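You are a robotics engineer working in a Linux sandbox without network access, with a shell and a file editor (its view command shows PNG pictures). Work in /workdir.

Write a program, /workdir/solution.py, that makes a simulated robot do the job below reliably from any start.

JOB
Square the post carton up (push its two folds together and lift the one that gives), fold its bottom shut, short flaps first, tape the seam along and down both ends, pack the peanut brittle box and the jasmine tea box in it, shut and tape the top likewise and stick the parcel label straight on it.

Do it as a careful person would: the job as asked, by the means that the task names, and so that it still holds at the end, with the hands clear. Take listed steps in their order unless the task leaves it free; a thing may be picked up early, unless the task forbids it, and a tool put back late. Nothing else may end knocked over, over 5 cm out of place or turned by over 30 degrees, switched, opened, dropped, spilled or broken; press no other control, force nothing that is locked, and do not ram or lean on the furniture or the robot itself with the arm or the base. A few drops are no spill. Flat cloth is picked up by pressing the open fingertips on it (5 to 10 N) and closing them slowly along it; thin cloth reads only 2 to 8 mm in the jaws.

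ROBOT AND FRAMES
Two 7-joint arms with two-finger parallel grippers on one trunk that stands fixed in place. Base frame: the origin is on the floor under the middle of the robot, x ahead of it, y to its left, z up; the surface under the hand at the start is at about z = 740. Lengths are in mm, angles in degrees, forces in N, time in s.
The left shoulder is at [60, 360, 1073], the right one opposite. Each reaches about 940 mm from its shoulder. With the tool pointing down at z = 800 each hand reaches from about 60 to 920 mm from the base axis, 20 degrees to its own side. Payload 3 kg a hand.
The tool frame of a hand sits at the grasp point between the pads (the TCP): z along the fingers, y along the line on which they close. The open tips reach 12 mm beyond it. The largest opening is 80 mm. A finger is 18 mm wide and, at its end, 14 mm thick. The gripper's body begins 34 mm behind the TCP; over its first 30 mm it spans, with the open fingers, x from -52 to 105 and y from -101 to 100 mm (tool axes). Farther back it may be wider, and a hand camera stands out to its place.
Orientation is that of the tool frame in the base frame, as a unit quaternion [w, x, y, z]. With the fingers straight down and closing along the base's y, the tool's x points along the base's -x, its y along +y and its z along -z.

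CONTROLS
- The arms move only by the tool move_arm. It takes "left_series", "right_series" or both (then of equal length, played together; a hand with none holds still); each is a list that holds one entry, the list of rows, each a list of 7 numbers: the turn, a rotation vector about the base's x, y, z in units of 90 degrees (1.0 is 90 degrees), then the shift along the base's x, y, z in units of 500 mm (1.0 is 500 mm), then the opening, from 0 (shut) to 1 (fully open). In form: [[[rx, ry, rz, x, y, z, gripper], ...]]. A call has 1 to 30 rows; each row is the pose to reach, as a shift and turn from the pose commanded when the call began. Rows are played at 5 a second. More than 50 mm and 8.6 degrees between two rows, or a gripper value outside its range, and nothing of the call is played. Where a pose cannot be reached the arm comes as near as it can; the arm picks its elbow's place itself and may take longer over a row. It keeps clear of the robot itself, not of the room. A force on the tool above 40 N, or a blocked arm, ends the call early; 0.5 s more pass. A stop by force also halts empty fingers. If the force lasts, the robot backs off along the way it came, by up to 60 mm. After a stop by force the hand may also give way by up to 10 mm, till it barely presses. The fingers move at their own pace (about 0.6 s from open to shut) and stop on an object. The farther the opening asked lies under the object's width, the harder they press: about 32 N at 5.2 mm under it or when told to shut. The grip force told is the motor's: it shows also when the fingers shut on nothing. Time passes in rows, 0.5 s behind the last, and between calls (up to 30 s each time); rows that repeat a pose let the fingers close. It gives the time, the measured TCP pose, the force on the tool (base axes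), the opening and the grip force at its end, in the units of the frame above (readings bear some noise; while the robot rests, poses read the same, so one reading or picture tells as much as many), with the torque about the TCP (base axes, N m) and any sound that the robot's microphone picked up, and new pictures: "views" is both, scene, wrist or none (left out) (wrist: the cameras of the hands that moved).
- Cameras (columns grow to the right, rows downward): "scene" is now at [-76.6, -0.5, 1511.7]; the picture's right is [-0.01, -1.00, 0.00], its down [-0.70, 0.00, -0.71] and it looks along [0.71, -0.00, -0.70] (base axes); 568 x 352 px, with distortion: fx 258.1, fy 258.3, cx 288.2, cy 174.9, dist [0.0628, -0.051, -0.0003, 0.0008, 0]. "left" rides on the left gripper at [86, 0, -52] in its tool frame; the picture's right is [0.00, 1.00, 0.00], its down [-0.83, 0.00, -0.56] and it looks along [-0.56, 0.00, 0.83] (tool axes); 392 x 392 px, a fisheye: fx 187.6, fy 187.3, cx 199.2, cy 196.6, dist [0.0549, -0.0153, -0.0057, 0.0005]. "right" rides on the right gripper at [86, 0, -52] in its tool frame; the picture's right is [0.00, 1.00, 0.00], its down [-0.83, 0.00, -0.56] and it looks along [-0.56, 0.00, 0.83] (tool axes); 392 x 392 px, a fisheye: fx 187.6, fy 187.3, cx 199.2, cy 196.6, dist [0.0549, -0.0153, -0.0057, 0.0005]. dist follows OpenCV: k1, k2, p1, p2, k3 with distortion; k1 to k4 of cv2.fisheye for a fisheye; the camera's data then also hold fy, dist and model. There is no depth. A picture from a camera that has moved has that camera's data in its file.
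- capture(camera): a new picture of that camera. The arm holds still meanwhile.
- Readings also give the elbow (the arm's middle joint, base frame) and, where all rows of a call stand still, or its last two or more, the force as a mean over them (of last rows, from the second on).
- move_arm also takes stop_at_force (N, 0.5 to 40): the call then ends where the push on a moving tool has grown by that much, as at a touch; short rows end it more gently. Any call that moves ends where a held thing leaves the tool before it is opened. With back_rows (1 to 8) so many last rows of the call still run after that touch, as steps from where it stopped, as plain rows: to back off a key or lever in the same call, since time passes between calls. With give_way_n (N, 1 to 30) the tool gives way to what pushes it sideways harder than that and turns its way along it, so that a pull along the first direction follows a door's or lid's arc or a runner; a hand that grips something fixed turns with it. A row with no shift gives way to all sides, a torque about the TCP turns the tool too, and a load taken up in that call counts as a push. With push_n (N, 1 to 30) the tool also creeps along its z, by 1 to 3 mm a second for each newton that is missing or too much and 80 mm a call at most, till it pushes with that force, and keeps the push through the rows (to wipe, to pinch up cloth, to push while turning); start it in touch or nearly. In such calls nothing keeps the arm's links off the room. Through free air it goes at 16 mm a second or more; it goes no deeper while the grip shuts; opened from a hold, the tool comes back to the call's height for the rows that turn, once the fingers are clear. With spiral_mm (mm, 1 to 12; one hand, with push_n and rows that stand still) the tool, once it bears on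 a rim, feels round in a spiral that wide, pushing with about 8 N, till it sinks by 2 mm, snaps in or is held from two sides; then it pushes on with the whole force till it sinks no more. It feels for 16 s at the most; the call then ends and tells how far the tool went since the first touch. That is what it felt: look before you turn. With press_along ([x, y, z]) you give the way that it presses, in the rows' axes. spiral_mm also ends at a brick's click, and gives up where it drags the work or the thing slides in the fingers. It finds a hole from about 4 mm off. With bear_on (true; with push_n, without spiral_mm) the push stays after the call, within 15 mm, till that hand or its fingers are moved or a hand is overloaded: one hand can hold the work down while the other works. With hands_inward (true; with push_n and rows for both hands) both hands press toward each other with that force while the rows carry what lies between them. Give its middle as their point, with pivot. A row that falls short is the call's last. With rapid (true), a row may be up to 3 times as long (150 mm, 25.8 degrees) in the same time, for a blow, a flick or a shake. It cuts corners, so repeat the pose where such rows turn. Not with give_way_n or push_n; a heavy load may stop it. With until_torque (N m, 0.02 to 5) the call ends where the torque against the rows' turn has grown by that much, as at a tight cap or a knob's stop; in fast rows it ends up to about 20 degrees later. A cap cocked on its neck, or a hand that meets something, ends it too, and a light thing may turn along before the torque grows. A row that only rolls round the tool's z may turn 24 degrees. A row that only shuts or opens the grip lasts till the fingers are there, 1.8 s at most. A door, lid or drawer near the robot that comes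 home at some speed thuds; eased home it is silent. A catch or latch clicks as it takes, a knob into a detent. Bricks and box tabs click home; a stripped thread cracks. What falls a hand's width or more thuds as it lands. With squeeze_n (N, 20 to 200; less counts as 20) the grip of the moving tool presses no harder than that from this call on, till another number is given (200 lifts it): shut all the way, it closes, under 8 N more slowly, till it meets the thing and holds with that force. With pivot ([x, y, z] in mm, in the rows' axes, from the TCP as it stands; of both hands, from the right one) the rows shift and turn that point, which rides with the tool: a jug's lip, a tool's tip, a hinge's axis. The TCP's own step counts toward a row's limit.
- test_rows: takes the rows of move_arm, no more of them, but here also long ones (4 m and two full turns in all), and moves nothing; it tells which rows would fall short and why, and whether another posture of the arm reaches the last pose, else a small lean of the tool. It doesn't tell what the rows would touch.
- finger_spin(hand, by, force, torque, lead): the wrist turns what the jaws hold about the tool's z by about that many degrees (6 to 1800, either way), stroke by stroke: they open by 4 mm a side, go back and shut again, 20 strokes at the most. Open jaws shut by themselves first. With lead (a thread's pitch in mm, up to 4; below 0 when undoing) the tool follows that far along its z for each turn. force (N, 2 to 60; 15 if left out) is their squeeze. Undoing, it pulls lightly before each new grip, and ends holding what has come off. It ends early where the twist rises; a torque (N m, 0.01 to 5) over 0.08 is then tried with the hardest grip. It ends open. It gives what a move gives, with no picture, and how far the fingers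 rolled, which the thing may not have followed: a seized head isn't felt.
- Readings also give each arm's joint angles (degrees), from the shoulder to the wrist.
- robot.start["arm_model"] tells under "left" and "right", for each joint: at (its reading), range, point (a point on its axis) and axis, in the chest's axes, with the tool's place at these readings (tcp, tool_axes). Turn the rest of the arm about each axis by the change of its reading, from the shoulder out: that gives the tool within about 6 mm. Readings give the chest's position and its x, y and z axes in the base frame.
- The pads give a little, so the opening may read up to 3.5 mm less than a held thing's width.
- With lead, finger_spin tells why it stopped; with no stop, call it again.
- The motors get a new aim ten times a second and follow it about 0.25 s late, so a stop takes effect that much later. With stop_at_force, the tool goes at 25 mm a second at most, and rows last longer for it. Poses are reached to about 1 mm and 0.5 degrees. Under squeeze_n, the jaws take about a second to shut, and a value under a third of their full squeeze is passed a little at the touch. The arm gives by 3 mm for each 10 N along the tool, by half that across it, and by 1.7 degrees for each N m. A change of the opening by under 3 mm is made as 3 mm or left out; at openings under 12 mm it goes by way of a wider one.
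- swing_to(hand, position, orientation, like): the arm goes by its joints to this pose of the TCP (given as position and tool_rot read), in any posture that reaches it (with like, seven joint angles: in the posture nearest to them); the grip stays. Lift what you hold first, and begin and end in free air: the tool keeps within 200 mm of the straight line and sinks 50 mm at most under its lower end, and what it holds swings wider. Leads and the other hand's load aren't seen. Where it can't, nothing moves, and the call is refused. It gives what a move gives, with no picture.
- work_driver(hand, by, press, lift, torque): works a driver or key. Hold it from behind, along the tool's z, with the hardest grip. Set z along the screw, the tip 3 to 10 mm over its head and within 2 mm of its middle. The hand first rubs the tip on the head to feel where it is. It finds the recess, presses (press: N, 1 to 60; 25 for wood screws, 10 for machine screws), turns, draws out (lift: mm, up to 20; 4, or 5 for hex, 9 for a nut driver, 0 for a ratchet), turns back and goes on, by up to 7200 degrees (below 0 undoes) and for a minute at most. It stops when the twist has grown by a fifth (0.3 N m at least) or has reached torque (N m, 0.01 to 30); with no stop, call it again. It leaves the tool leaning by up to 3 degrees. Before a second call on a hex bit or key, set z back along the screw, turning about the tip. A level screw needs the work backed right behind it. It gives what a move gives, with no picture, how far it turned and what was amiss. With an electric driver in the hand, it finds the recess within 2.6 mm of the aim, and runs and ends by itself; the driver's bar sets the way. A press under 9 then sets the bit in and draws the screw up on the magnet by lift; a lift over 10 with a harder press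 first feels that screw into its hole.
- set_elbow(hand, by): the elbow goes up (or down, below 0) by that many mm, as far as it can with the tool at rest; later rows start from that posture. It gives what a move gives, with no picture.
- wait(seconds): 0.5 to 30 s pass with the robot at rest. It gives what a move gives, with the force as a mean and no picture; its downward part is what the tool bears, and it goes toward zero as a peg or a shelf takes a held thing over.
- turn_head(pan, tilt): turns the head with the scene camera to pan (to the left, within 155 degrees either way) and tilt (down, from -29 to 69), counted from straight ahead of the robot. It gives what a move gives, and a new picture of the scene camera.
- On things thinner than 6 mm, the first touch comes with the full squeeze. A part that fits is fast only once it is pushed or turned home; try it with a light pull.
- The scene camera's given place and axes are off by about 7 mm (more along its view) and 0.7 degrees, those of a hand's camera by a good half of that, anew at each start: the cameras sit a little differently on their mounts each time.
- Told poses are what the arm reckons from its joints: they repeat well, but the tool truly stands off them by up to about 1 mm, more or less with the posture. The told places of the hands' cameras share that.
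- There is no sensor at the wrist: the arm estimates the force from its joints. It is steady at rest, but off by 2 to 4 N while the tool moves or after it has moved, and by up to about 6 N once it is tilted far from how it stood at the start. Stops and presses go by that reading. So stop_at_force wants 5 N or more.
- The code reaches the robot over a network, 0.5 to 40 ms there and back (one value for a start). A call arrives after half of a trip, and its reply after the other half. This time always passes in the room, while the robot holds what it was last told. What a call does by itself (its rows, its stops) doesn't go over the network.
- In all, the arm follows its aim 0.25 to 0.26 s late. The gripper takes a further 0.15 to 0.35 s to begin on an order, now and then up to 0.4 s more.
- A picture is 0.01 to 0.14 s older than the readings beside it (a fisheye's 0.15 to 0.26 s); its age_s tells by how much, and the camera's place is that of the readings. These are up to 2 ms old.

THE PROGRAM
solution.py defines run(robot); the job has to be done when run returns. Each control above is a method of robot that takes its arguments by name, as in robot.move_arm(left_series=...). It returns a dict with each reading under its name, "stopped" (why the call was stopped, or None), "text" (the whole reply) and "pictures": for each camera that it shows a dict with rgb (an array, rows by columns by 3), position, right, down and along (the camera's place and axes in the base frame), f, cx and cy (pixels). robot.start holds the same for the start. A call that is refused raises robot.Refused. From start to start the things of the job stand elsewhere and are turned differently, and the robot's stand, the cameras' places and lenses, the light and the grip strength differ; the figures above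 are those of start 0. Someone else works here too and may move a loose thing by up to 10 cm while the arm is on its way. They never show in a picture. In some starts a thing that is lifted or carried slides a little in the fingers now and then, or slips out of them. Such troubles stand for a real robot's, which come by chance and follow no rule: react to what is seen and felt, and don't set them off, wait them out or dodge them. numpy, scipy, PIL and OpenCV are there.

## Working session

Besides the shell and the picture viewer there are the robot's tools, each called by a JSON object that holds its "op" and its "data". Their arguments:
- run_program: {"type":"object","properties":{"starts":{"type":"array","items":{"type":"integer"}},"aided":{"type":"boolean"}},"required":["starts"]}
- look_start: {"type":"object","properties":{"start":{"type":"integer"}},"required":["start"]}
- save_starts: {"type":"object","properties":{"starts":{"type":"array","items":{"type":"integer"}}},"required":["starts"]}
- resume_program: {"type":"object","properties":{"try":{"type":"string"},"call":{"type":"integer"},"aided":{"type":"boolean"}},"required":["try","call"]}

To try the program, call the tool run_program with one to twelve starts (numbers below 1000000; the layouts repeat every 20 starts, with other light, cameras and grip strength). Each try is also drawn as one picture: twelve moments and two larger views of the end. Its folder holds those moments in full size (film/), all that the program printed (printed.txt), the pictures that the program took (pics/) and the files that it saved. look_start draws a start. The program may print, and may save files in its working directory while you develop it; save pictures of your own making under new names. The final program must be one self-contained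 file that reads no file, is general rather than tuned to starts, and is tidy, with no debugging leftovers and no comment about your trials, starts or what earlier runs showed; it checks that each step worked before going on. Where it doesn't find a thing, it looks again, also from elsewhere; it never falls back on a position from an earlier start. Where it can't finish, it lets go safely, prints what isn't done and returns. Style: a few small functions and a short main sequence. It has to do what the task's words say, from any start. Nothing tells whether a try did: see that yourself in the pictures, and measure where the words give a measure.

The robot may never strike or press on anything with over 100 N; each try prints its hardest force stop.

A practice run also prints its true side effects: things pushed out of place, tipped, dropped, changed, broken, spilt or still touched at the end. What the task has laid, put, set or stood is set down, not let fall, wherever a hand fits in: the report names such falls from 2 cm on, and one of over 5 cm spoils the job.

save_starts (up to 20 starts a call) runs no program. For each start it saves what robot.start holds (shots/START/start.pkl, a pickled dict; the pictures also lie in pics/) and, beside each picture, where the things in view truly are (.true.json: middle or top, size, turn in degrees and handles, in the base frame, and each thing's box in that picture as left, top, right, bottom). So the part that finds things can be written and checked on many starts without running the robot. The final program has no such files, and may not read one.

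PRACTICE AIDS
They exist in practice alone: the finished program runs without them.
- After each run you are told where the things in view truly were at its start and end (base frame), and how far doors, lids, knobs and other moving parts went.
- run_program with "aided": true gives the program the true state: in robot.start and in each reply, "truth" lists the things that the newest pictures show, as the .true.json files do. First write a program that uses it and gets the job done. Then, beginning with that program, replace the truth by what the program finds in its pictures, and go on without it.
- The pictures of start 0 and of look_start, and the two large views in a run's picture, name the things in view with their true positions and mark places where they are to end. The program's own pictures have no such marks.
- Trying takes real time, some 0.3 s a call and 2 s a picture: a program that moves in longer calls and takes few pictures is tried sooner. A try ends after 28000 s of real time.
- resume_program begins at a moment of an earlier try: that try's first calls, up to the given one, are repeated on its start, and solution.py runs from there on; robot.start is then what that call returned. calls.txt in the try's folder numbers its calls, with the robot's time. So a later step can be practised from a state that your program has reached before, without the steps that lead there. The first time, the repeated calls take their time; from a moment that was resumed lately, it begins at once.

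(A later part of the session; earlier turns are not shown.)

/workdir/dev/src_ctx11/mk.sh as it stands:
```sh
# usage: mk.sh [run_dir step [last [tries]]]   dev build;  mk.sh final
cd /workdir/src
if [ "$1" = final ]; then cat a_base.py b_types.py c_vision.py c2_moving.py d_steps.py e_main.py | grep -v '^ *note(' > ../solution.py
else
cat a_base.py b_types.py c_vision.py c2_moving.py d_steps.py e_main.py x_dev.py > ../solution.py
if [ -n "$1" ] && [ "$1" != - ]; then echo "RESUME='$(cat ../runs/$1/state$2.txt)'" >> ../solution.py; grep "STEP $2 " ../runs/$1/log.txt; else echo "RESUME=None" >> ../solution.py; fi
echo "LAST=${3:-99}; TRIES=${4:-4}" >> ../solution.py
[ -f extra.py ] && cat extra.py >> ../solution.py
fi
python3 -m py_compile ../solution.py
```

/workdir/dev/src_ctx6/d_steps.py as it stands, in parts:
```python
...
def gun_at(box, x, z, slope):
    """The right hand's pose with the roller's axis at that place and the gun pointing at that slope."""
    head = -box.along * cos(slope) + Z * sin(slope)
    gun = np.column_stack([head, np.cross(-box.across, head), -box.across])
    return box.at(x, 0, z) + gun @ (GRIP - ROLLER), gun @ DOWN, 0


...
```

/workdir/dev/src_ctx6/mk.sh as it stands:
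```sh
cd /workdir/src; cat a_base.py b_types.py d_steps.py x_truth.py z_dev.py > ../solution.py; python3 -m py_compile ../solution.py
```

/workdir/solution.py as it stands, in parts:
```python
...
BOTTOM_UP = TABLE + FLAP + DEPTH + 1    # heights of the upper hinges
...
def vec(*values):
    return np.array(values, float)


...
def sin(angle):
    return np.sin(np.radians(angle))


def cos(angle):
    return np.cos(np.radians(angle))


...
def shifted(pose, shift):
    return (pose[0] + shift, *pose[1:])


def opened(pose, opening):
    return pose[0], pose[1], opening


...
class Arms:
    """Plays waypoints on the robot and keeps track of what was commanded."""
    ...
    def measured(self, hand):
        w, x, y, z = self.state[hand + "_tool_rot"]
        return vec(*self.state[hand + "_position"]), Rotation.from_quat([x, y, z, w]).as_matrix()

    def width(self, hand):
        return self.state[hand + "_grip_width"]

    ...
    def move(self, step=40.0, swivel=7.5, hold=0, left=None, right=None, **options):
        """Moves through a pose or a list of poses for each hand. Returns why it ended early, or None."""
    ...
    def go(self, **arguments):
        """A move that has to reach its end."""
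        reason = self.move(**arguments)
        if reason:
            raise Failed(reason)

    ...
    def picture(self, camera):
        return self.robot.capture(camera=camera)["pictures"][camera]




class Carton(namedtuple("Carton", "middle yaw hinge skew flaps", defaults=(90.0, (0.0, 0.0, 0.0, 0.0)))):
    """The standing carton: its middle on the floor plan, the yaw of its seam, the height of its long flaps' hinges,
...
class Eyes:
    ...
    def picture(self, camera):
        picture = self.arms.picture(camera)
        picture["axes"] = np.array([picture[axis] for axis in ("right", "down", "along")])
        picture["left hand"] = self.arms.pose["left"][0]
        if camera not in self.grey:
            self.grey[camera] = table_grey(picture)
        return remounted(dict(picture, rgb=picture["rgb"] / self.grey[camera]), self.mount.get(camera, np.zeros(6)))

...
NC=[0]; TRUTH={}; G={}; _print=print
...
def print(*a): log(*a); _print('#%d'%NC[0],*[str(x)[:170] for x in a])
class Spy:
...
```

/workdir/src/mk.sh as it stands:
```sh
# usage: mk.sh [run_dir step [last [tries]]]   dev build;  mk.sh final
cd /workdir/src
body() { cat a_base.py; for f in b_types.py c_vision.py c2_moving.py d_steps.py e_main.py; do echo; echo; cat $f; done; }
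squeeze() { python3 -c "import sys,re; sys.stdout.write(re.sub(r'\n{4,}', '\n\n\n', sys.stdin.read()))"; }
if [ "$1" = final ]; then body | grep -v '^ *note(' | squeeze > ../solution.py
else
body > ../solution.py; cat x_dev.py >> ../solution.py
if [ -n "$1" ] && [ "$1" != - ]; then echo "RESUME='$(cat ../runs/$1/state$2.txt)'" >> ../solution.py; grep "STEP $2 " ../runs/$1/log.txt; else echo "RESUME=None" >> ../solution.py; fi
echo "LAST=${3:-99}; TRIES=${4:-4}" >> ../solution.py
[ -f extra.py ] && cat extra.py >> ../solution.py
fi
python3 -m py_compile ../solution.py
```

```bash
cd /workdir/runs; awk '$1>=170 && $1<=196' 103_start148/joints.txt | cut -c1-250; grep "#1[5-9][0-9]\|#2[0-9][0-9]" 103_start148/log.txt | cut -c1-160; grep -B2 -A1 "limit" 103_start129/joints.txt | cut -c1-260; ls 103_start148/film; grep -h "^19[0-3] " 103_start148/calls.txt
```

```text
170 move_arm L [94, 48, -45, 93, -29, 30, 93] [512, -244, 932] F[0, 1, 22] w40.3 R [-17, 41, -1, 97, 0, 41, -16] [695, -571, 809] F[-1, 0, -3] w21.8  
171 move_arm L [94, 48, -45, 93, -29, 30, 93] [512, -244, 932] F[0, 1, 22] w40.3 R [-17, 32, -1, 98, 0, 49, -16] [696, -571, 899] F[-1, 0, -4] w21.8  
173 move_arm L [94, 48, -45, 93, -29, 30, 93] [512, -244, 932] F[1, 2, 21] w40.3 R [-28, 27, 4, 93, 73, 113, 46] [653, -396, 1144] F[0, 3, -2] w21.8  
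175 move_arm L [94, 48, -45, 93, -29, 30, 93] [512, -244, 932] F[1, 2, 21] w40.3 R [-15, 38, 10, 90, 77, 94, 42] [721, -231, 1042] F[0, 3, -2] w21.8  
176 move_arm L [94, 48, -45, 93, -29, 30, 93] [512, -244, 932] F[1, 2, 20] w40.3 R [-16, 34, 10, 96, 77, 94, 39] [699, -232, 1043] F[1, 3, 4] w22.4  
177 move_arm L [94, 48, -45, 93, -29, 30, 93] [512, -244, 932] F[1, 2, 21] w40.3 R [-19, 20, 11, 109, 79, 96, 27] [642, -236, 1100] F[5, 4, -3] w22.0  
178 move_arm L [94, 48, -45, 93, -29, 30, 93] [512, -244, 932] F[1, 2, 21] w40.3 R [-20, 15, 10, 118, 78, 97, 17] [600, -239, 1095] F[6, 3, -1] w23.1  
179 move_arm L [125, 21, -71, 127, -51, 29, 104] [443, -106, 1011] F[0, 0, -2] w40.3 R [-20, 14, 10, 118, 78, 97, 18] [599, -239, 1094] F[0, 2, -2] w21.8  
180 move_arm L [125, 21, -71, 127, -51, 29, 104] [444, -106, 1012] F[0, 0, -2] w79.9 R [-20, 14, 10, 118, 78, 97, 18] [599, -239, 1094] F[0, 3, -2] w21.8  
181 swing_to L [51, 20, -17, 109, 70, 40, -102] [582, -87, 1003] F[0, 0, 0] w79.9 R [-20, 14, 10, 118, 78, 97, 18] [599, -239, 1094] F[0, 2, -2] w21.8  
182 move_arm L [52, 35, -12, 95, 73, 36, -99] [587, -176, 945] F[0, 0, 3] w79.9 R [-20, 14, 10, 118, 78, 97, 18] [599, -239, 1094] F[0, 2, -2] w21.8  
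183 move_arm L [52, 36, -11, 95, 75, 35, -101] [587, -177, 933] F[0, -1, 9] w79.9 R [-20, 14, 10, 118, 78, 97, 18] [599, -239, 1094] F[0, 2, -3] w21.8  
184 move_arm L [51, 36, -10, 95, 75, 35, -101] [588, -177, 933] F[0, -1, 21] w79.9 R [-20, 14, 10, 118, 78, 97, 18] [598, -239, 1095] F[0, 2, -3] w21.8  
185 move_arm L [51, 36, -10, 94, 75, 37, -100] [588, -177, 932] F[0, -1, 20] w79.9 R [-23, -3, 7, 144, 75, 101, -6] [458, -249, 1074] F[6, 1, 0] w22.7  
186 move_arm L [51, 36, -10, 95, 74, 37, -100] [585, -177, 930] F[-5, 2, 21] w79.9 R [-25, -15, 4, 158, 69, 104, -16] [367, -255, 1066] F[8, 0, 0] w23.5  
187 move_arm L [51, 36, -10, 95, 74, 37, -100] [586, -176, 931] F[-2, 2, 21] w79.9 R [-26, -16, 0, 168, 63, 102, -47] [303, -257, 1014] F[0, 1, 6] w23.4  
188 move_arm L [51, 36, -11, 94, 74, 37, -100] [589, -172, 932] F[1, 5, 21] w79.8 R [-24, -1, 0, 167, 61, 96, -76] [287, -257, 948] F[-7, 2, 5] w21.8  
189 move_arm L [51, 36, -10, 94, 74, 37, -100] [589, -173, 931] F[1, 5, 21] w79.9 R [-24, -1, 0, 167, 61, 96, -76] [287, -257, 948] F[-6, 2, 6] w21.8  
190 move_arm L [50, 36, -11, 94, 74, 37, -100] [593, -170, 932] F[8, 7, 21] w78.7 R [-23, 4, 0, 164, 62, 94, -69] [299, -256, 931] F[-15, 2, 8] w23.5  
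191 move_arm L [51, 36, -10, 94, 75, 37, -100] [589, -176, 932] F[3, 0, 22] w79.7 R [-21, -5, 2, 156, 70, 100, -10] [383, -252, 1019] F[-1, 1, 2] w23.9  
192 move_arm L [51, 36, -10, 94, 75, 37, -100] [588, -177, 932] F[4, -2, 21] w79.7 R [-22, -9, 1, 161, 67, 101, -11] [350, -254, 1018] F[0, 3, 1] w0.0 stopped in row 9 (right hand): the held thing left the tool; 
193 wait L [51, 36, -10, 94, 75, 37, -100] [588, -177, 932] F[3, 0, 22] w79.8 R [-22, -9, 1, 161, 67, 101, -11] [350, -254, 1018] F[0, 3, 1] w0.0  
194 move_arm L [51, 36, -10, 94, 75, 37, -100] [588, -177, 932] F[2, -1, 22] w79.9 R [-25, -6, -2, 157, 61, 104, -11] [352, -294, 1018] F[0, 3, 0] w0.0  
195 move_arm L [51, 36, -10, 94, 75, 37, -100] [588, -177, 932] F[2, -1, 22] w79.7 R [-25, -18, -3, 157, 63, 109, 0] [353, -293, 1089] F[0, 2, 1] w0.0  
196 swing_to L [51, 36, -10, 94, 75, 36, -100] [588, -177, 932] F[2, -1, 21] w79.8 R [-30, -32, -1, 142, 0, 69, -31] [380, -560, 1119] F[-1, 0, 0] w0.0  
#153   see card fish [ 581.1 -238.7    3.2   89.6   37.2   42.7   97.5   95.7] 0.99 [[580.0, -239.0, 3.0], 38, 43, 87, 86]
#161   see card fish [ 581.5 -239.8    3.5   89.6   89.    89.    90.    86.9] 1.00 [[581.0, -240.0, 3.0], 90, 90, 90, 90]
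#165   see gun fish [ 729.7 -555.7   -2.5] 0.83 
#172 gun (array([-31.9,  17.2,  -0.7]), 0) 21.8 32.8
#174 sag 37.4468085106383 0.41753548769470283
#192 Backing off: stopped in row 9 (right hand): the held thing left the tool; the commanded pose is now the measured one
#203   see card fish [ 449.5 -221.7   46.9   95.3    1.    79.9   21.9   85.1] 0.68 [[448.0, -178.0, -38.0], 52, -32, 86, 89]
#206   see card fish [ 409.7 -227.2  -37.6   88.7  -31.    92.8   93.2   89.5] 0.67 [[448.0, -178.0, -38.0], 52, -32, 86, 89]
#209   see card fish [ 461.  -218.2   50.    85.2  -21.1   89.7   37.5   89.5] 0.31 [[448.0, -178.0, -38.0], 52, -32, 86, 89]
#211   see card radi [ 445.9 -181.8  -38.8   89.7   23.    88.7   68.1   91.2] 0.76 [[448.0, -178.0, -38.0], -32, 89]
#214   see card fish [ 418.5 -217.2  -37.7   89.6  -33.8   12.2   93.3   86.9] 0.50 [[448.0, -178.0, -38.0], 52, -32, 86, 89]
#216   see card radi [ 447.9 -179.5  -37.1   87.6   51.5   86.8   63.4   76.7] 0.87 [[448.0, -178.0, -38.0], -32, 89]
#219   see card fish [ 449.7 -179.2  -37.5   87.8   51.   -32.    94.3   99.4] 0.93 [[448.0, -178.0, -38.0], 52, -32, 86, 89]
#222 Backing off: the right hand touched nothing
#229   see card fish [ 457.2 -170.5  -37.6   87.7   50.7  -40.4   95.2   96.6] 0.95 [[456.0, -169.0, -38.0], 52, -40, 86, 89]
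#232 Backing off: the right hand touched nothing
#239   see card fish [ 460.7 -163.3  -37.2   87.6   50.2  -40.1   96.    95.4] 0.95 [[459.0, -162.0, -37.0], 51, -40, 86, 89]
#242 Backing off: the right hand touched nothing
#246 NOT DONE shut and tape the bottom
00_0s.png
01_13s.png
02_38s.png
03_63s.png
04_89s.png
05_119s.png
06_151s.png
07_189s.png
08_236s.png
09_337s.png
10_421s.png
11_482s.png
190 383.2 s move_arm
191 388.3 s move_arm
192 390.6 s move_arm
193 392.1 s wait
```

View /workdir/runs/103_start148/film.png

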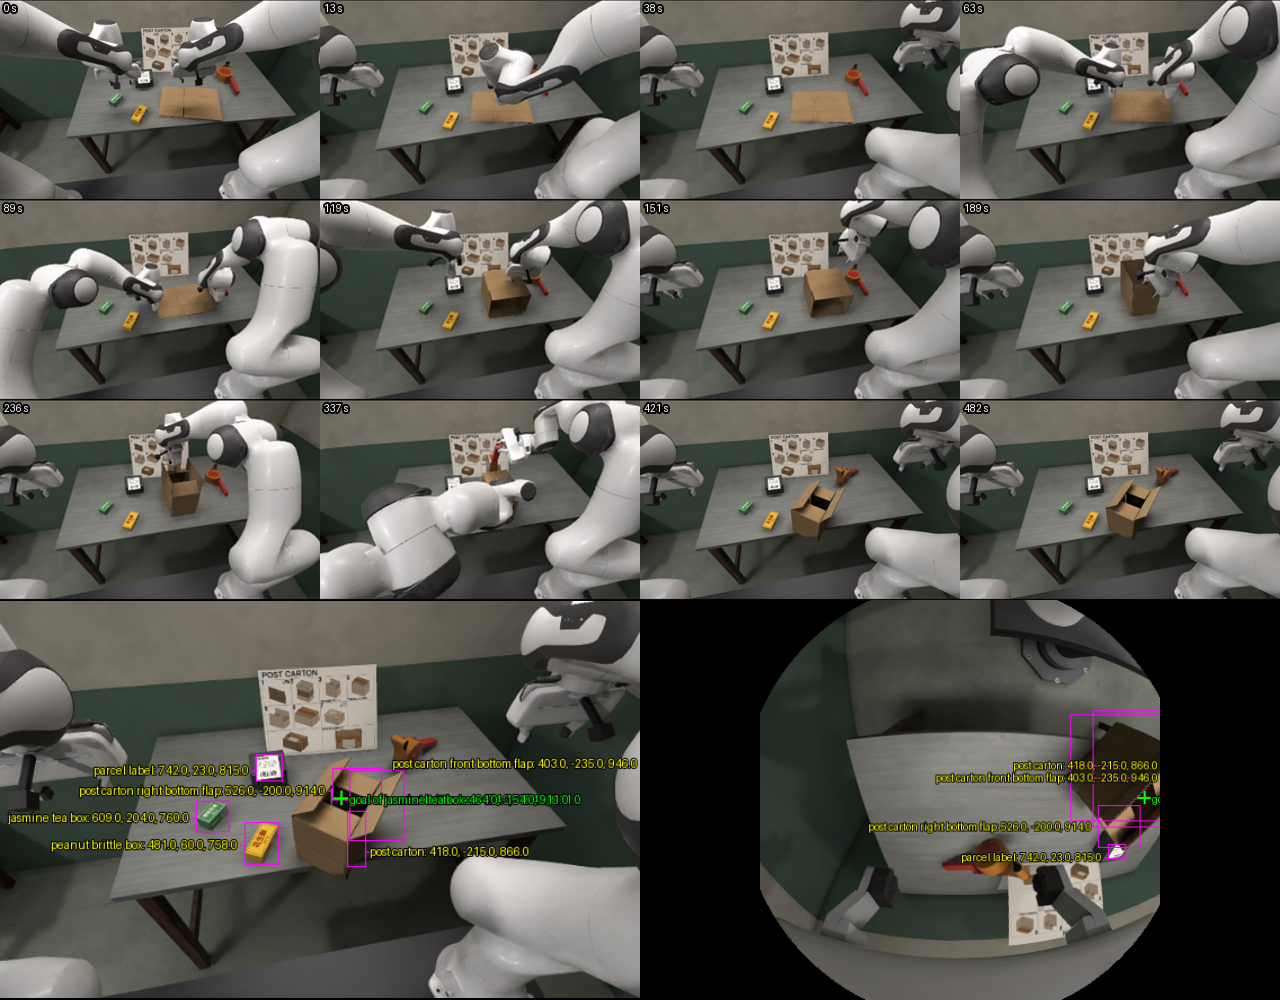

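```bash
cd /workdir/src; cat > extra.py <<'E'
def tell(arms,tag):
    arms.picture('scene'); arms.picture('right'); arms.picture('left')
    T={n:t for n,t in TRUTH.items() if t.get('call',0)>=NC[0]-2}
    print(tag,[(n[:12],t.get('centre',t.get('top')),t.get('yaw'),t.get('tilt')) for n,t in T.items() if n in('red tape gun','post carton inside') or 'tape' in n],arms.width('right'),arms.state['right_wrist_force'],arms.state['text'].split('\n')[0][:100])
def run(robot):
    arms=G['arms']=Arms(Spy(robot)); 
    arms.pose['right']=opened(arms.pose['right'],0)
    box=Carton(vec(581.5,-239.8,0),3.5,BOTTOM_UP); gun_at=partial(gun_pose,box,0.42)
    tell(arms,'start')
    for p in (-135,-57.5,-127),(-153,-58,-127):
        r=arms.move(right=gun_at(*p),step=4,swivel=2); print(r); print([l for l in arms.state['text'].split('\n') if 'sound' in l or 'hear' in l])
        tell(arms,p)
    robot.wait(seconds=1); tell(arms,'waited')
    arms.go(left=shifted(arms.pose["left"], Z * 60 + box.across * 40), step=20); tell(arms,'left up')
E
sh mk.sh; rm extra.py; sed -i 's/\[:170\]/[:400]/' ../solution.py
```

```text
(no output)
```

{"op": "resume_program", "data": {"try": "103_start148", "call": 191, "aided": true}}

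```text
start 148: the program ran to its end; ended at 392 s after 19 calls; force stops 0; side effects: pc gun on the floor; picture: runs/104_start148/film.png
truly, at the start (base frame, mm): post carton middle [569.0, -179.0, 742.0], turned -102.0 degrees; peanut brittle box middle [481.0, 60.0, 758.0], turned -27.0 degrees; post carton inside top [526.0, -170.0, 818.0], turned -102.0 degrees; jasmine tea box middle [609.0, 204.0, 760.0], turned -36.0 degrees; parcel label middle [742.0, 23.0, 815.0], turned -89.0 degrees; post carton front bottom flap middle [483.0, -160.0, 742.0], turned to 0.0 degrees (shut 90.0, open 0.0); post carton left bottom flap middle [494.0, -127.0, 748.0], turned to 0.0 degrees (shut 90.0, open 0.0); post carton back bottom flap middle [451.0, -307.0, 751.0], turned to 0.0 degrees (shut 90.0, open 0.0); post carton left wall middle [577.0, -144.0, 748.0], turned to 2.0 degrees (shut 90.0, open 0.0); post carton back wall middle [538.0, -325.0, 751.0], turned to 178.0 degrees (shut 90.0, open 0.0); post carton front top flap middle [656.0, -197.0, 742.0], turned to 0.0 degrees (shut 90.0, open 0.0); post carton left top flap middle [660.0, -162.0, 748.0], turned to 0.0 degrees (shut 90.0, open 0.0); post carton back top flap middle [625.0, -344.0, 751.0], turned to 0.0 degrees (shut 90.0, open 0.0); label feeder middle [768.0, 23.0, 777.0], turned -89.0 degrees
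truly, at the end (base frame, mm): post carton middle [380.0, -229.0, 866.0], turned -43.0 degrees; peanut brittle box middle [481.0, 60.0, 758.0], turned -27.0 degrees; post carton inside top [432.0, -173.0, 911.0], turned -43.0 degrees; jasmine tea box middle [609.0, 204.0, 760.0], turned -36.0 degrees; parcel label middle [742.0, 23.0, 815.0], turned -89.0 degrees; post carton front bottom flap middle [379.0, -230.0, 955.0], turned to -1.3 degrees (shut 90.0, open 0.0); post carton back bottom flap middle [469.0, -144.0, 941.0], turned to 51.9 degrees (shut 90.0, open 0.0); post carton right bottom flap middle [489.0, -225.0, 914.0], turned to 88.7 degrees (shut 90.0, open 0.0); post carton back wall middle [489.0, -122.0, 866.0], turned to 92.4 degrees (shut 90.0, open 0.0); post carton left bottom flap middle [380.0, -126.0, 916.0], turned to 85.3 degrees (shut 90.0, open 0.0); post carton right wall middle [516.0, -252.0, 866.0], turned to 87.6 degrees (shut 90.0, open 0.0); post carton left wall middle [353.0, -99.0, 866.0], turned to 87.6 degrees (shut 90.0, open 0.0); post carton back top flap middle [490.0, -121.0, 778.0], turned to -1.5 degrees (shut 90.0, open 0.0); post carton right top flap middle [515.0, -252.0, 782.0], turned to 1.2 degrees (shut 90.0, open 0.0); post carton front top flap middle [379.0, -230.0, 778.0], turned to -0.7 degrees (shut 90.0, open 0.0); post carton left top flap middle [353.0, -99.0, 782.0], turned to 0.0 degrees (shut 90.0, open 0.0)
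truly, parts that move: post carton front bottom flap turns from 90 (shut) to 0 (open) degrees: 0 at the start, -7.5 to 90.3 on the way, -1.3 at the end; post carton left bottom flap turns from 90 (shut) to 0 (open) degrees: 0 at the start, 0 to 121.2 on the way, 85.3 at the end; post carton back bottom flap turns from 90 (shut) to 0 (open) degrees: 0 at the start, -2.1 to 90.3 on the way, 51.9 at the end; post carton left wall turns from 90 (shut) to 0 (open) degrees: 2 at the start, 2 to 132.9 on the way, 87.6 at the end; post carton back wall turns from 90 (shut) to 0 (open) degrees: 178 at the start, 47.1 to 178 on the way, 92.4 at the end; post carton front top flap turns from 90 (shut) to 0 (open) degrees: 0 at the start, -0.7 to 2.8 on the way, -0.7 at the end; post carton left top flap turns from 90 (shut) to 0 (open) degrees: 0 at the start, 0 to 0 on the way, 0 at the end; post carton back top flap turns from 90 (shut) to 0 (open) degrees: 0 at the start, -13.7 to 3 on the way, -1.5 at the end
#3 start [('post carton ', [434.0, -183.0, 910.0], -43.0, None)] 0.0 [-1.3, 2.7, 0.5] time_s: 386.0
#4 None
#4 []
#7 (-135, -57.5, -127) [('post carton ', [434.0, -183.0, 910.0], -43.0, None)] 0.0 [0.0, 3.4, 0.7] time_s: 387.4
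#8 None
#8 []
#11 (-153, -58, -127) [('post carton ', [434.0, -183.0, 910.0], -43.0, None)] 0.0 [-0.3, 2.4, 0.9] time_s: 388.9
#14 waited [('post carton ', [434.0, -183.0, 910.0], -43.0, None)] 0.0 [-0.3, 2.4, 0.9] time_s: 388.9
#18 left up [('post carton ', [432.0, -173.0, 911.0], -43.0, None)] 0.0 [-0.3, 2.2, 1.1] time_s: 391.8
```

```bash
cd /workdir/runs; sed -n '180,196p' 104_start148/calls.txt | tr '\n' ';'; echo; sed -n '180,196p' 103_start148/calls.txt | tr '\n' ';'; ls 104_start148/pics 104_start148/film | tr '\n' ' '
```

```text
180 341.5 s move_arm;181 347.1 s swing_to;182 348.8 s move_arm;183 351.1 s move_arm;184 353.4 s move_arm;185 359.9 s move_arm;186 364.4 s move_arm;187 371.0 s move_arm;188 377.9 s move_arm;189 378.6 s move_arm;190 380.9 s move_arm;191 386.0 s move_arm;192 386.0 s capture;193 386.0 s capture;194 386.0 s capture;195 387.4 s move_arm;196 387.4 s capture;
180 344.2 s move_arm;181 349.8 s swing_to;182 351.5 s move_arm;183 353.8 s move_arm;184 356.1 s move_arm;185 362.6 s move_arm;186 367.1 s move_arm;187 373.7 s move_arm;188 380.2 s move_arm;189 380.9 s move_arm;190 383.2 s move_arm;191 388.3 s move_arm;192 390.6 s move_arm;193 392.1 s wait;194 393.6 s move_arm;195 395.3 s move_arm;196 397.5 s swing_to;104_start148/film: 00_0s.png 01_23s.png 02_47s.png 03_71s.png 04_96s.png 05_126s.png 06_160s.png 07_206s.png 08_258s.png 09_325s.png 10_387s.png 11_392s.png  104_start148/pics: 231_scene.json 231_scene.png 232_right.json 232_right.png 233_left.json 233_left.png 235_scene.json 235_scene.png 236_right.json 236_right.png 237_left.json 237_left.png 239_scene.json 239_scene.png 240_right.json 240_right.png 241_left.json 241_left.png 243_scene.json 243_scene.png 244_right.json 244_right.png 245_left.json 245_left.png 247_scene.json 247_scene.png 248_right.json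 248_right.png 249_left.json 249_left.png 
```

```bash
cd /workdir/src; cat > extra.py <<'E'
def tell(arms,tag):
    arms.picture('scene'); arms.picture('right')
    T={n:t for n,t in TRUTH.items() if t.get('call',0)>=NC[0]-1}
    print(tag,[(n[:12],t.get('centre',t.get('top')),t.get('yaw'),t.get('tilt')) for n,t in T.items() if n in('red tape gun','post carton inside') or 'tape' in n],arms.width('right'),arms.state['right_wrist_force'],arms.state['left_wrist_force'])
def run(robot):
    arms=G['arms']=Arms(Spy(robot)); 
    arms.pose['right']=opened(arms.pose['right'],0)
    box=Carton(vec(581.5,-239.8,0),3.5,BOTTOM_UP); gun_at=partial(gun_pose,box,0.42)
    def roll(path, step, hold=1):
        r=arms.move(right=[gun_at(*point) for point in path], step=step, swivel=2, hold=hold); tell(arms,(path[-1],r and r[:60]))
    tell(arms,'start')
    roll([(0, 6, -130)], step=5)
    roll([(-95, 5, -137), (-108, 8, -139)], step=5)
    c=[(round(-113 - 14 * sin(a),1), round(12 * cos(a) + 1,1), -140 - a / 3) for a in np.linspace(15, 90, 6)]
    roll(c[:3],3); roll(c[3:],3); roll([(-128, -9, -178), (-119, -9, -178)], step=3, hold=2)
    roll([(-114, -56, -168)], step=3)
    roll([(-118, -57, -138), (-120, -57, -127)], step=40)
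    roll([(-153, -58, -127)], step=4, hold=0)
E
sh mk.sh; rm extra.py; sed -i 's/\[:170\]/[:400]/' ../solution.py
```

```text
(no output)
```

{"op": "resume_program", "data": {"try": "103_start148", "call": 184, "aided": true}}

```text
start 148: the program ran to its end; ended at 389 s after 26 calls; force stops 0; side effects: pc carton back bottom is still touched; pc carton front bottom is still touched; picture: runs/105_start148/film.png
truly, at the start (base frame, mm): post carton middle [569.0, -179.0, 742.0], turned -102.0 degrees; peanut brittle box middle [481.0, 60.0, 758.0], turned -27.0 degrees; post carton inside top [526.0, -170.0, 818.0], turned -102.0 degrees; jasmine tea box middle [609.0, 204.0, 760.0], turned -36.0 degrees; parcel label middle [742.0, 23.0, 815.0], turned -89.0 degrees; post carton front bottom flap middle [483.0, -160.0, 742.0], turned to 0.0 degrees (shut 90.0, open 0.0); post carton left bottom flap middle [494.0, -127.0, 748.0], turned to 0.0 degrees (shut 90.0, open 0.0); post carton back bottom flap middle [451.0, -307.0, 751.0], turned to 0.0 degrees (shut 90.0, open 0.0); post carton left wall middle [577.0, -144.0, 748.0], turned to 2.0 degrees (shut 90.0, open 0.0); post carton back wall middle [538.0, -325.0, 751.0], turned to 178.0 degrees (shut 90.0, open 0.0); post carton front top flap middle [656.0, -197.0, 742.0], turned to 0.0 degrees (shut 90.0, open 0.0); post carton left top flap middle [660.0, -162.0, 748.0], turned to 0.0 degrees (shut 90.0, open 0.0); post carton back top flap middle [625.0, -344.0, 751.0], turned to 0.0 degrees (shut 90.0, open 0.0); label feeder middle [768.0, 23.0, 777.0], turned -89.0 degrees
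truly, at the end (base frame, mm): post carton middle [402.0, -254.0, 867.0], turned -39.0 degrees; peanut brittle box middle [481.0, 60.0, 758.0], turned -27.0 degrees; post carton inside top [450.0, -194.0, 911.0], turned -39.0 degrees; jasmine tea box middle [609.0, 204.0, 760.0], turned -36.0 degrees; parcel label middle [742.0, 23.0, 815.0], turned -89.0 degrees; post carton front bottom flap middle [390.0, -269.0, 950.0], turned to -30.4 degrees (shut 90.0, open 0.0); post carton right bottom flap middle [504.0, -240.0, 913.0], turned to 89.5 degrees (shut 90.0, open 0.0); post carton right wall middle [535.0, -262.0, 866.0], turned to 92.4 degrees (shut 90.0, open 0.0); post carton back bottom flap middle [469.0, -160.0, 918.0], turned to 88.5 degrees (shut 90.0, open 0.0); post carton back wall middle [493.0, -130.0, 866.0], turned to 87.6 degrees (shut 90.0, open 0.0); post carton left bottom flap middle [391.0, -145.0, 913.0], turned to 89.7 degrees (shut 90.0, open 0.0); post carton right top flap middle [534.0, -262.0, 781.0], turned to 1.2 degrees (shut 90.0, open 0.0); post carton back top flap middle [495.0, -129.0, 778.0], turned to -3.4 degrees (shut 90.0, open 0.0); red tape gun middle [675.0, -144.0, 767.0], turned -34.0 degrees; post carton left wall middle [361.0, -122.0, 866.0], turned to 92.4 degrees (shut 90.0, open 0.0); post carton front top flap middle [402.0, -255.0, 778.0], turned to -1.2 degrees (shut 90.0, open 0.0)
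truly, parts that move: post carton front bottom flap turns from 90 (shut) to 0 (open) degrees: 0 at the start, -90.3 to 90.3 on the way, -30.4 at the end; post carton left bottom flap turns from 90 (shut) to 0 (open) degrees: 0 at the start, 0 to 121.2 on the way, 89.7 at the end; post carton back bottom flap turns from 90 (shut) to 0 (open) degrees: 0 at the start, -2.1 to 90.3 on the way, 88.5 at the end; post carton left wall turns from 90 (shut) to 0 (open) degrees: 2 at the start, 2 to 132.9 on the way, 92.4 at the end; post carton back wall turns from 90 (shut) to 0 (open) degrees: 178 at the start, 47.1 to 178 on the way, 87.6 at the end; post carton front top flap turns from 90 (shut) to 0 (open) degrees: 0 at the start, -3.9 to 2.8 on the way, -1.2 at the end; post carton left top flap turns from 90 (shut) to 0 (open) degrees: 0 at the start, 0 to 0 on the way, 0 at the end; post carton back top flap turns from 90 (shut) to 0 (open) degrees: 0 at the start, -10.6 to 3 on the way, -3.4 at the end
#2 start [('post carton ', [530.0, -222.0, 911.0], -10.0, None), ('red tape gun', [683.0, -235.0, 967.0], 3.0, 89)] 22.1 [-0.7, 4.1, -3.4] [-0.5, 0.3, 21.7]
#5 ((0, 6, -130), None) [('post carton ', [500.0, -217.0, 911.0], -16.0, None), ('red tape gun', [617.0, -248.0, 982.0], -1.0, 87)] 22.4 [8.8, 1.0, -2.6] [0.0, -0.1, 21.4]
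#8 ((-108, 8, -139), None) [('post carton ', [433.0, -190.0, 911.0], -38.0, None), ('red tape gun', [507.0, -272.0, 1002.0], -8.0, 83)] 23.0 [9.2, -0.3, 1.1] [-6.6, 2.6, 21.6]
#11 ((np.float64(-122.9), np.float64(9.5), np.float64(-155.0)), None) [('post carton ', [434.0, -182.0, 911.0], -42.0, None), ('red tape gun', [460.0, -291.0, 984.0], -15.0, 83)] 21.8 [2.7, 3.6, 0.0] [-4.6, 3.2, 21.2]
#14 ((np.float64(-127.0), np.float64(1.0), np.float64(-170.0)), None) [('post carton ', [434.0, -182.0, 911.0], -42.0, None), ('red tape gun', [442.0, -291.0, 974.0], -14.0, 87)] 21.8 [0.4, 4.1, 4.1] [-4.7, 3.1, 21.5]
#17 ((-119, -9, -178), None) [('post carton ', [442.0, -178.0, 911.0], -45.0, None), ('red tape gun', [440.0, -290.0, 963.0], -13.0, 89)] 21.8 [-5.5, 1.4, 5.9] [0.5, 5.7, 22.1]
#20 ((-114, -56, -168), None) [('post carton ', [451.0, -177.0, 911.0], -48.0, None), ('red tape gun', [452.0, -290.0, 957.0], -13.0, 89)] 23.0 [-14.0, 1.7, 9.5] [6.0, 6.8, 21.0]
#23 ((-120, -57, -127), 'stopped in row 23 (right hand): the held thing left the tool') [('post carton ', [451.0, -193.0, 911.0], -39.0, None), ('red tape gun', [671.0, -175.0, 774.0], -37.0, 179)] 0.0 [-3.3, 0.5, 5.4] [3.7, 2.6, 20.7]
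#26 ((-153, -58, -127), None) [('post carton ', [450.0, -194.0, 911.0], -39.0, None), ('red tape gun', [675.0, -144.0, 767.0], -34.0, 176)] 0.0 [-0.8, 1.7, 1.7] [2.0, 1.7, 21.3]
```

```bash
cd /workdir/src; cat > /tmp/tell.py <<'E'
def tell(arms,tag,cams=('right',)):
    for c in cams: arms.picture(c)
    T={n:t for n,t in TRUTH.items() if t.get('call',0)>NC[0]-len(cams)}
    c=T.get('post carton inside'); g=T.get('red tape gun'); p,R=arms.measured('right')
    print(tag,c and (c['top'],c['yaw']),g and ((vec(*g['centre'])-p)@R,g.get('yaw'),g.get('tilt')),[round(t['now']) for n,t in sorted(T.items()) if n.endswith('flap') and t['centre'][2]>830],arms.width('right'),arms.state['right_wrist_force'],arms.state['left_wrist_force'])
E
cat /tmp/tell.py > extra.py; cat >> extra.py <<'E'
def run(robot):
    arms=G['arms']=Arms(Spy(robot)); 
    arms.pose['right']=opened(arms.pose['right'],0)
    box=Carton(vec(581.5,-239.8,0),3.5,BOTTOM_UP); gun_at=partial(gun_pose,box,0.42)
    def roll(path, step, hold=1):
        r=arms.move(right=[gun_at(*point) for point in path], step=step, swivel=2, hold=hold); tell(arms,(path[-1],r and r[:60]),('left','right'))
    tell(arms,'start',('left','right'))
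    roll([(115, -52, -100)], step=3, hold=3)
    for p in [(115, -28, -100),(115, -4, -100), (114, 5, -101), (109, 10, -104), (100, 10.5, -109), (85,10,-113),(70, 9, -118)]: roll([p],4,0)
E
sh mk.sh; rm extra.py; sed -i 's/\[:170\]/[:400]/' ../solution.py
```

```text
(no output)
```

{"op": "resume_program", "data": {"try": "103_start148", "call": 175, "aided": true}}

```text
start 148: the program ran to its end; ended at 340 s after 26 calls; force stops 0; side effects: pc carton back bottom is still touched; pc carton front bottom is still touched; pc gun is still touched; picture: runs/106_start148/film.png
truly, at the start (base frame, mm): post carton middle [569.0, -179.0, 742.0], turned -102.0 degrees; peanut brittle box middle [481.0, 60.0, 758.0], turned -27.0 degrees; post carton inside top [526.0, -170.0, 818.0], turned -102.0 degrees; jasmine tea box middle [609.0, 204.0, 760.0], turned -36.0 degrees; parcel label middle [742.0, 23.0, 815.0], turned -89.0 degrees; post carton front bottom flap middle [483.0, -160.0, 742.0], turned to 0.0 degrees (shut 90.0, open 0.0); post carton left bottom flap middle [494.0, -127.0, 748.0], turned to 0.0 degrees (shut 90.0, open 0.0); post carton back bottom flap middle [451.0, -307.0, 751.0], turned to 0.0 degrees (shut 90.0, open 0.0); post carton left wall middle [577.0, -144.0, 748.0], turned to 2.0 degrees (shut 90.0, open 0.0); post carton back wall middle [538.0, -325.0, 751.0], turned to 178.0 degrees (shut 90.0, open 0.0); post carton front top flap middle [656.0, -197.0, 742.0], turned to 0.0 degrees (shut 90.0, open 0.0); post carton left top flap middle [660.0, -162.0, 748.0], turned to 0.0 degrees (shut 90.0, open 0.0); post carton back top flap middle [625.0, -344.0, 751.0], turned to 0.0 degrees (shut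 90.0, open 0.0); label feeder middle [768.0, 23.0, 777.0], turned -89.0 degrees
truly, at the end (base frame, mm): post carton middle [595.0, -315.0, 866.0], turned 3.0 degrees; peanut brittle box middle [481.0, 60.0, 758.0], turned -27.0 degrees; jasmine tea box middle [609.0, 204.0, 760.0], turned -36.0 degrees; parcel label middle [742.0, 23.0, 815.0], turned -89.0 degrees; post carton left bottom flap middle [517.0, -243.0, 913.0], turned to 90.0 degrees (shut 90.0, open 0.0); post carton left wall middle [478.0, -245.0, 866.0], turned to 89.9 degrees (shut 90.0, open 0.0); post carton front bottom flap middle [592.0, -277.0, 917.0], turned to 90.3 degrees (shut 90.0, open 0.0); post carton back bottom flap middle [588.0, -200.0, 917.0], turned to 90.3 degrees (shut 90.0, open 0.0); post carton back wall middle [586.0, -162.0, 866.0], turned to 90.1 degrees (shut 90.0, open 0.0); post carton right bottom flap middle [664.0, -234.0, 913.0], turned to 90.0 degrees (shut 90.0, open 0.0); post carton left top flap middle [479.0, -245.0, 781.0], turned to 0.0 degrees (shut 90.0, open 0.0); red tape gun middle [705.0, -235.0, 986.0], turned 2.0 degrees; label feeder middle [768.0, 23.0, 777.0], turned -89.0 degrees
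truly, parts that move: post carton front bottom flap turns from 90 (shut) to 0 (open) degrees: 0 at the start, -1.5 to 90.3 on the way, 90.3 at the end; post carton left bottom flap turns from 90 (shut) to 0 (open) degrees: 0 at the start, 0 to 121.2 on the way, 90 at the end; post carton back bottom flap turns from 90 (shut) to 0 (open) degrees: 0 at the start, -2.1 to 90.3 on the way, 90.3 at the end; post carton left wall turns from 90 (shut) to 0 (open) degrees: 2 at the start, 2 to 132.9 on the way, 89.9 at the end; post carton back wall turns from 90 (shut) to 0 (open) degrees: 178 at the start, 47.1 to 178 on the way, 90.1 at the end; post carton front top flap turns from 90 (shut) to 0 (open) degrees: 0 at the start, 0 to 2.8 on the way, 1.3 at the end; post carton left top flap turns from 90 (shut) to 0 (open) degrees: 0 at the start, 0 to 0 on the way, 0 at the end; post carton back top flap turns from 90 (shut) to 0 (open) degrees: 0 at the start, -1.3 to 3 on the way, 0.7 at the end
#2 start ([590.0, -239.0, 911.0], 3.0) (array([-146.5,   11.9,   -0.3]), 3.0, 90) [90, 90, 90, 90] 26.0 [-0.1, 3.7, 2.1] [2.3, 1.2, 23.1]
#5 ((115, -52, -100), None) ([590.0, -239.0, 911.0], 3.0) (array([-149.3,   17.7,   -0.1]), 3.0, 90) [90, 90, 90, 90] 21.8 [1.2, 3.5, 4.5] [2.1, 1.2, 22.8]
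#8 ((115, -28, -100), None) ([590.0, -239.0, 911.0], 3.0) (array([-148.8,   17.6,   -0.3]), 1.0, 90) [90, 90, 90, 90] 21.8 [2.2, 2.4, -3.2] [2.2, 1.1, 23.0]
#11 ((115, -4, -100), None) ([590.0, -239.0, 911.0], 3.0) (array([-149.4,   17.8,   -0.3]), 2.0, 90) [90, 90, 90, 90] 21.8 [1.1, 2.6, -2.9] [2.2, 1.1, 22.8]
#14 ((114, 5, -101), None) ([590.0, -239.0, 911.0], 3.0) (array([-148.8,   18.1,    0.6]), 1.0, 90) [90, 90, 90, 90] 21.8 [2.4, 3.6, -3.2] [2.1, 1.1, 22.9]
#17 ((109, 10, -104), None) ([590.0, -239.0, 911.0], 3.0) (array([-149.2,   17.2,    0.4]), 2.0, 90) [90, 90, 90, 90] 21.8 [5.2, 2.7, -2.7] [2.5, 1.4, 22.8]
#20 ((100, 10.5, -109), None) ([588.0, -239.0, 912.0], 3.0) (array([-149. ,   19.7,    0.4]), 3.0, 90) [90, 90, 90, 90] 22.1 [4.6, 4.1, -3.1] [1.9, 1.2, 21.5]
#23 ((85, 10, -113), None) ([590.0, -239.0, 911.0], 3.0) (array([-147.9,   29.5,   -0.1]), 2.0, 90) [90, 90, 90, 90] 23.0 [5.2, 4.5, -2.1] [2.0, 1.3, 19.8]
#26 ((70, 9, -118), None) ([590.0, -239.0, 911.0], 3.0) (array([-147.1,   39.4,   -1.6]), 2.0, 89) [90, 90, 90, 90] 23.5 [6.0, 3.6, -0.6] [1.8, 1.2, 20.9]
```

```bash
cd /workdir; cat dev/extra_far.py dev/farx.sh; grep -h " gun (" runs/09*/log.txt runs/10*/log.txt | awk '{print $NF}' | sort -n | awk '{printf "%d ",$1}' | tr ' ' '\n' | uniq -c | tr '\n' ';'; echo; awk '$1>=181 && $1<=204' runs/103_start29/joints.txt | cut -c1-4,47-230; grep -B1 "limit" runs/103_start129/joints.txt | cut -c1-260
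```

```text
def job(arms,eyes):
    def shot(t):
        s=arms.state; log(t,arms.width('right'),(vec(*s['right_wrist_force'])@turn(Z,eyes.box.yaw)),s['right_moment'][1])
    def exp():
        arms.pose={'left':(*arms.measured('left'),40),'right':(*arms.measured('right'),0)}
        box=eyes.box=Carton(vec(538,-214.4,0),10.9,BOTTOM_UP,90,(90,)*4); shot('top'); gun_at=partial(gun_pose,box,1.8)
        arms.go(right=gun_at(126,-52,-100),step=6,hold=1); arms.go(right=[gun_at(112,-52,-100),gun_at(104,-8,-100)],step=7); shot('up')
        arms.go(right=[gun_at(135,-5,-100),gun_at(138,60,-100)],step=15); shot('off')
        arms.go(right=shifted(gun_at(60,50,-100),-box.across*160),step=25)
        lay_gun_down(arms, eyes, gun_grasp(Thing(vec(500,-606,0),-6.4,0)), 980)
        arms.rise('right',1050)
        picture=eyes.view("right", (box.at(130, 0, 200), tool(-Z, -box.across), 80))
        def redness(z,*offsets):
            r,g,b=colours_at(picture,np.array([[box.at(END+2,o+y,-z-k) for k in range(0,9,2)] for o in offsets for y in range(-10,11,2)])).mean(axis=(0,1)); return r*r/g/b
        print('tail',[round(float(redness(z,0)/redness(z,-48,48)),2) for z in range(4,70,8)])
    for k in range(5): yield 'a',None
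    yield 'exp',exp
# farx.sh 'python lines for the far wall'
cat > /workdir/src/extra.py <<EOF
def job(arms,eyes):
    def shot(t):
        s=arms.state; log(t,arms.width('right'),(vec(*s['right_wrist_force'])@turn(Z,eyes.box.yaw)),s['right_moment'][1])
    def exp():
        arms.pose={'left':(*arms.measured('left'),40),'right':(*arms.measured('right'),0)}
        box=eyes.box=Carton(vec(538,-214.4,0),10.9,BOTTOM_UP,90,(90,)*4); shot('top'); gun_at=partial(gun_pose,box,1.8)
        $1
        arms.go(right=[gun_at(135,-5,-100),gun_at(138,60,-100)],step=15); shot('off')
        arms.go(right=shifted(gun_at(60,50,-100),-box.across*160),step=25)
        lay_gun_down(arms, eyes, gun_grasp(Thing(vec(500,-606,0),-6.4,0)), 980)
        arms.rise('right',1050)
        picture=eyes.view("right", (box.at(130, 0, 200), tool(-Z, -box.across), 80))
        def redness(z,*offsets):
            r,g,b=colours_at(picture,np.array([[box.at(END+2,o+y,-z-k) for k in range(0,9,2)] for o in offsets for y in range(-10,11,2)])).mean(axis=(0,1)); return r*r/g/b
        print('tail',[round(float(redness(z,0)/redness(z,-48,48)),2) for z in range(4,70,8)])
    for k in range(5): yield 'a',None
    yield 'exp',exp
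EOF
cd /workdir/src; sh mk.sh 088_start29 5 99 1
      3 19;      7 20;      7 21;      5 22;      5 23;      3 24;      3 26;      8 27;     10 28;      4 29;      8 30;     15 31;      3 32;      2 33;      7 35;      6 36;      8 37;      5 38;      5 39;      1 40;      5 41;      7 42;      8 43;      3 44;
182 [492, -240, 932] F[-1, 0, 21] w40.6 R [-33, 25, 11, 96, 70, 112, 45] [638, -387, 1143] F[-2, 0, -5] w21.8  
184 [492, -241, 932] F[-1, 1, 21] w40.6 R [-19, 35, 16, 95, 74, 91, 40] [700, -220, 1041] F[0, 1, -2] w21.8  
185 [492, -241, 932] F[-1, 1, 21] w40.6 R [-20, 32, 16, 100, 74, 91, 37] [678, -222, 1042] F[4, 1, -3] w22.2  
186 [491, -241, 932] F[-1, 1, 21] w40.6 R [-24, 17, 17, 113, 77, 94, 26] [619, -227, 1103] F[2, 0, 5] w22.2  
187 [491, -241, 932] F[-1, 1, 21] w40.6 R [-25, 11, 16, 122, 77, 96, 16] [578, -231, 1097] F[0, 0, 4] w22.2  
188 8] [419, -106, 1011] F[0, 0, -1] w40.6 R [-25, 11, 16, 122, 77, 96, 17] [578, -231, 1098] F[-1, 0, 5] w22.2  
189 8] [419, -105, 1012] F[0, 1, -1] w80.0 R [-25, 11, 16, 122, 77, 96, 17] [578, -231, 1098] F[-1, 0, 5] w22.2  
190 ] [555, -81, 1003] F[-1, -1, 3] w80.0 R [-25, 11, 16, 122, 77, 96, 17] [578, -231, 1098] F[0, 0, 6] w22.2  
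191  [565, -170, 943] F[-2, -1, 0] w80.0 R [-25, 11, 16, 122, 77, 96, 17] [578, -231, 1098] F[0, 0, 6] w22.2  
192  [564, -171, 933] F[-3, -1, 10] w80.0 R [-25, 11, 16, 122, 77, 96, 17] [578, -231, 1098] F[0, 0, 5] w22.2  
193  [566, -170, 933] F[-3, 0, 21] w80.0 R [-25, 11, 16, 122, 76, 96, 17] [578, -231, 1098] F[0, 0, 5] w22.2  
194  [566, -170, 933] F[-2, -1, 21] w80.0 R [-28, -6, 12, 147, 74, 102, -6] [435, -245, 1073] F[0, 0, 2] w23.0  
195  [566, -170, 933] F[-2, -1, 21] w80.0 R [-30, -20, 7, 162, 68, 106, -16] [343, -254, 1064] F[0, 0, 0] w22.6  
196  [566, -170, 933] F[-2, -1, 21] w80.0 R [-32, -18, 4, 171, 61, 104, -48] [282, -260, 1012] F[1, 0, -3] w21.8  
197  [566, -170, 933] F[0, -1, 22] w80.0 R [-31, -2, 3, 170, 59, 96, -77] [267, -260, 946] F[-7, -1, -5] w21.8  
198  [566, -170, 933] F[0, -1, 22] w80.0 R [-31, -2, 3, 170, 59, 96, -77] [267, -260, 946] F[-6, -1, -5] w21.8  
199  [567, -170, 933] F[-1, 0, 22] w80.0 R [-30, 3, 4, 167, 61, 93, -69] [282, -258, 929] F[-5, -1, -2] w22.6  
200  [567, -170, 933] F[0, -1, 21] w80.0 R [-26, -8, 7, 159, 68, 101, -10] [363, -251, 1018] F[0, 0, -6] w23.0  
201  [567, -170, 933] F[0, -1, 21] w80.0 R [-28, -12, 5, 163, 66, 102, -12] [330, -255, 1018] F[0, 1, -4] w23.0  
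202  [567, -170, 933] F[-2, -1, 23] w80.0 R [-35, -1, -3, 143, 52, 113, 4] [380, -390, 1058] F[-1, 1, -5] w21.8  
204  [567, -170, 933] F[-3, -1, 22] w80.0 R [-31, -4, 0, 138, 0, 46, -26] [464, -618, 979] F[-1, 1, -3] w21.8  
```

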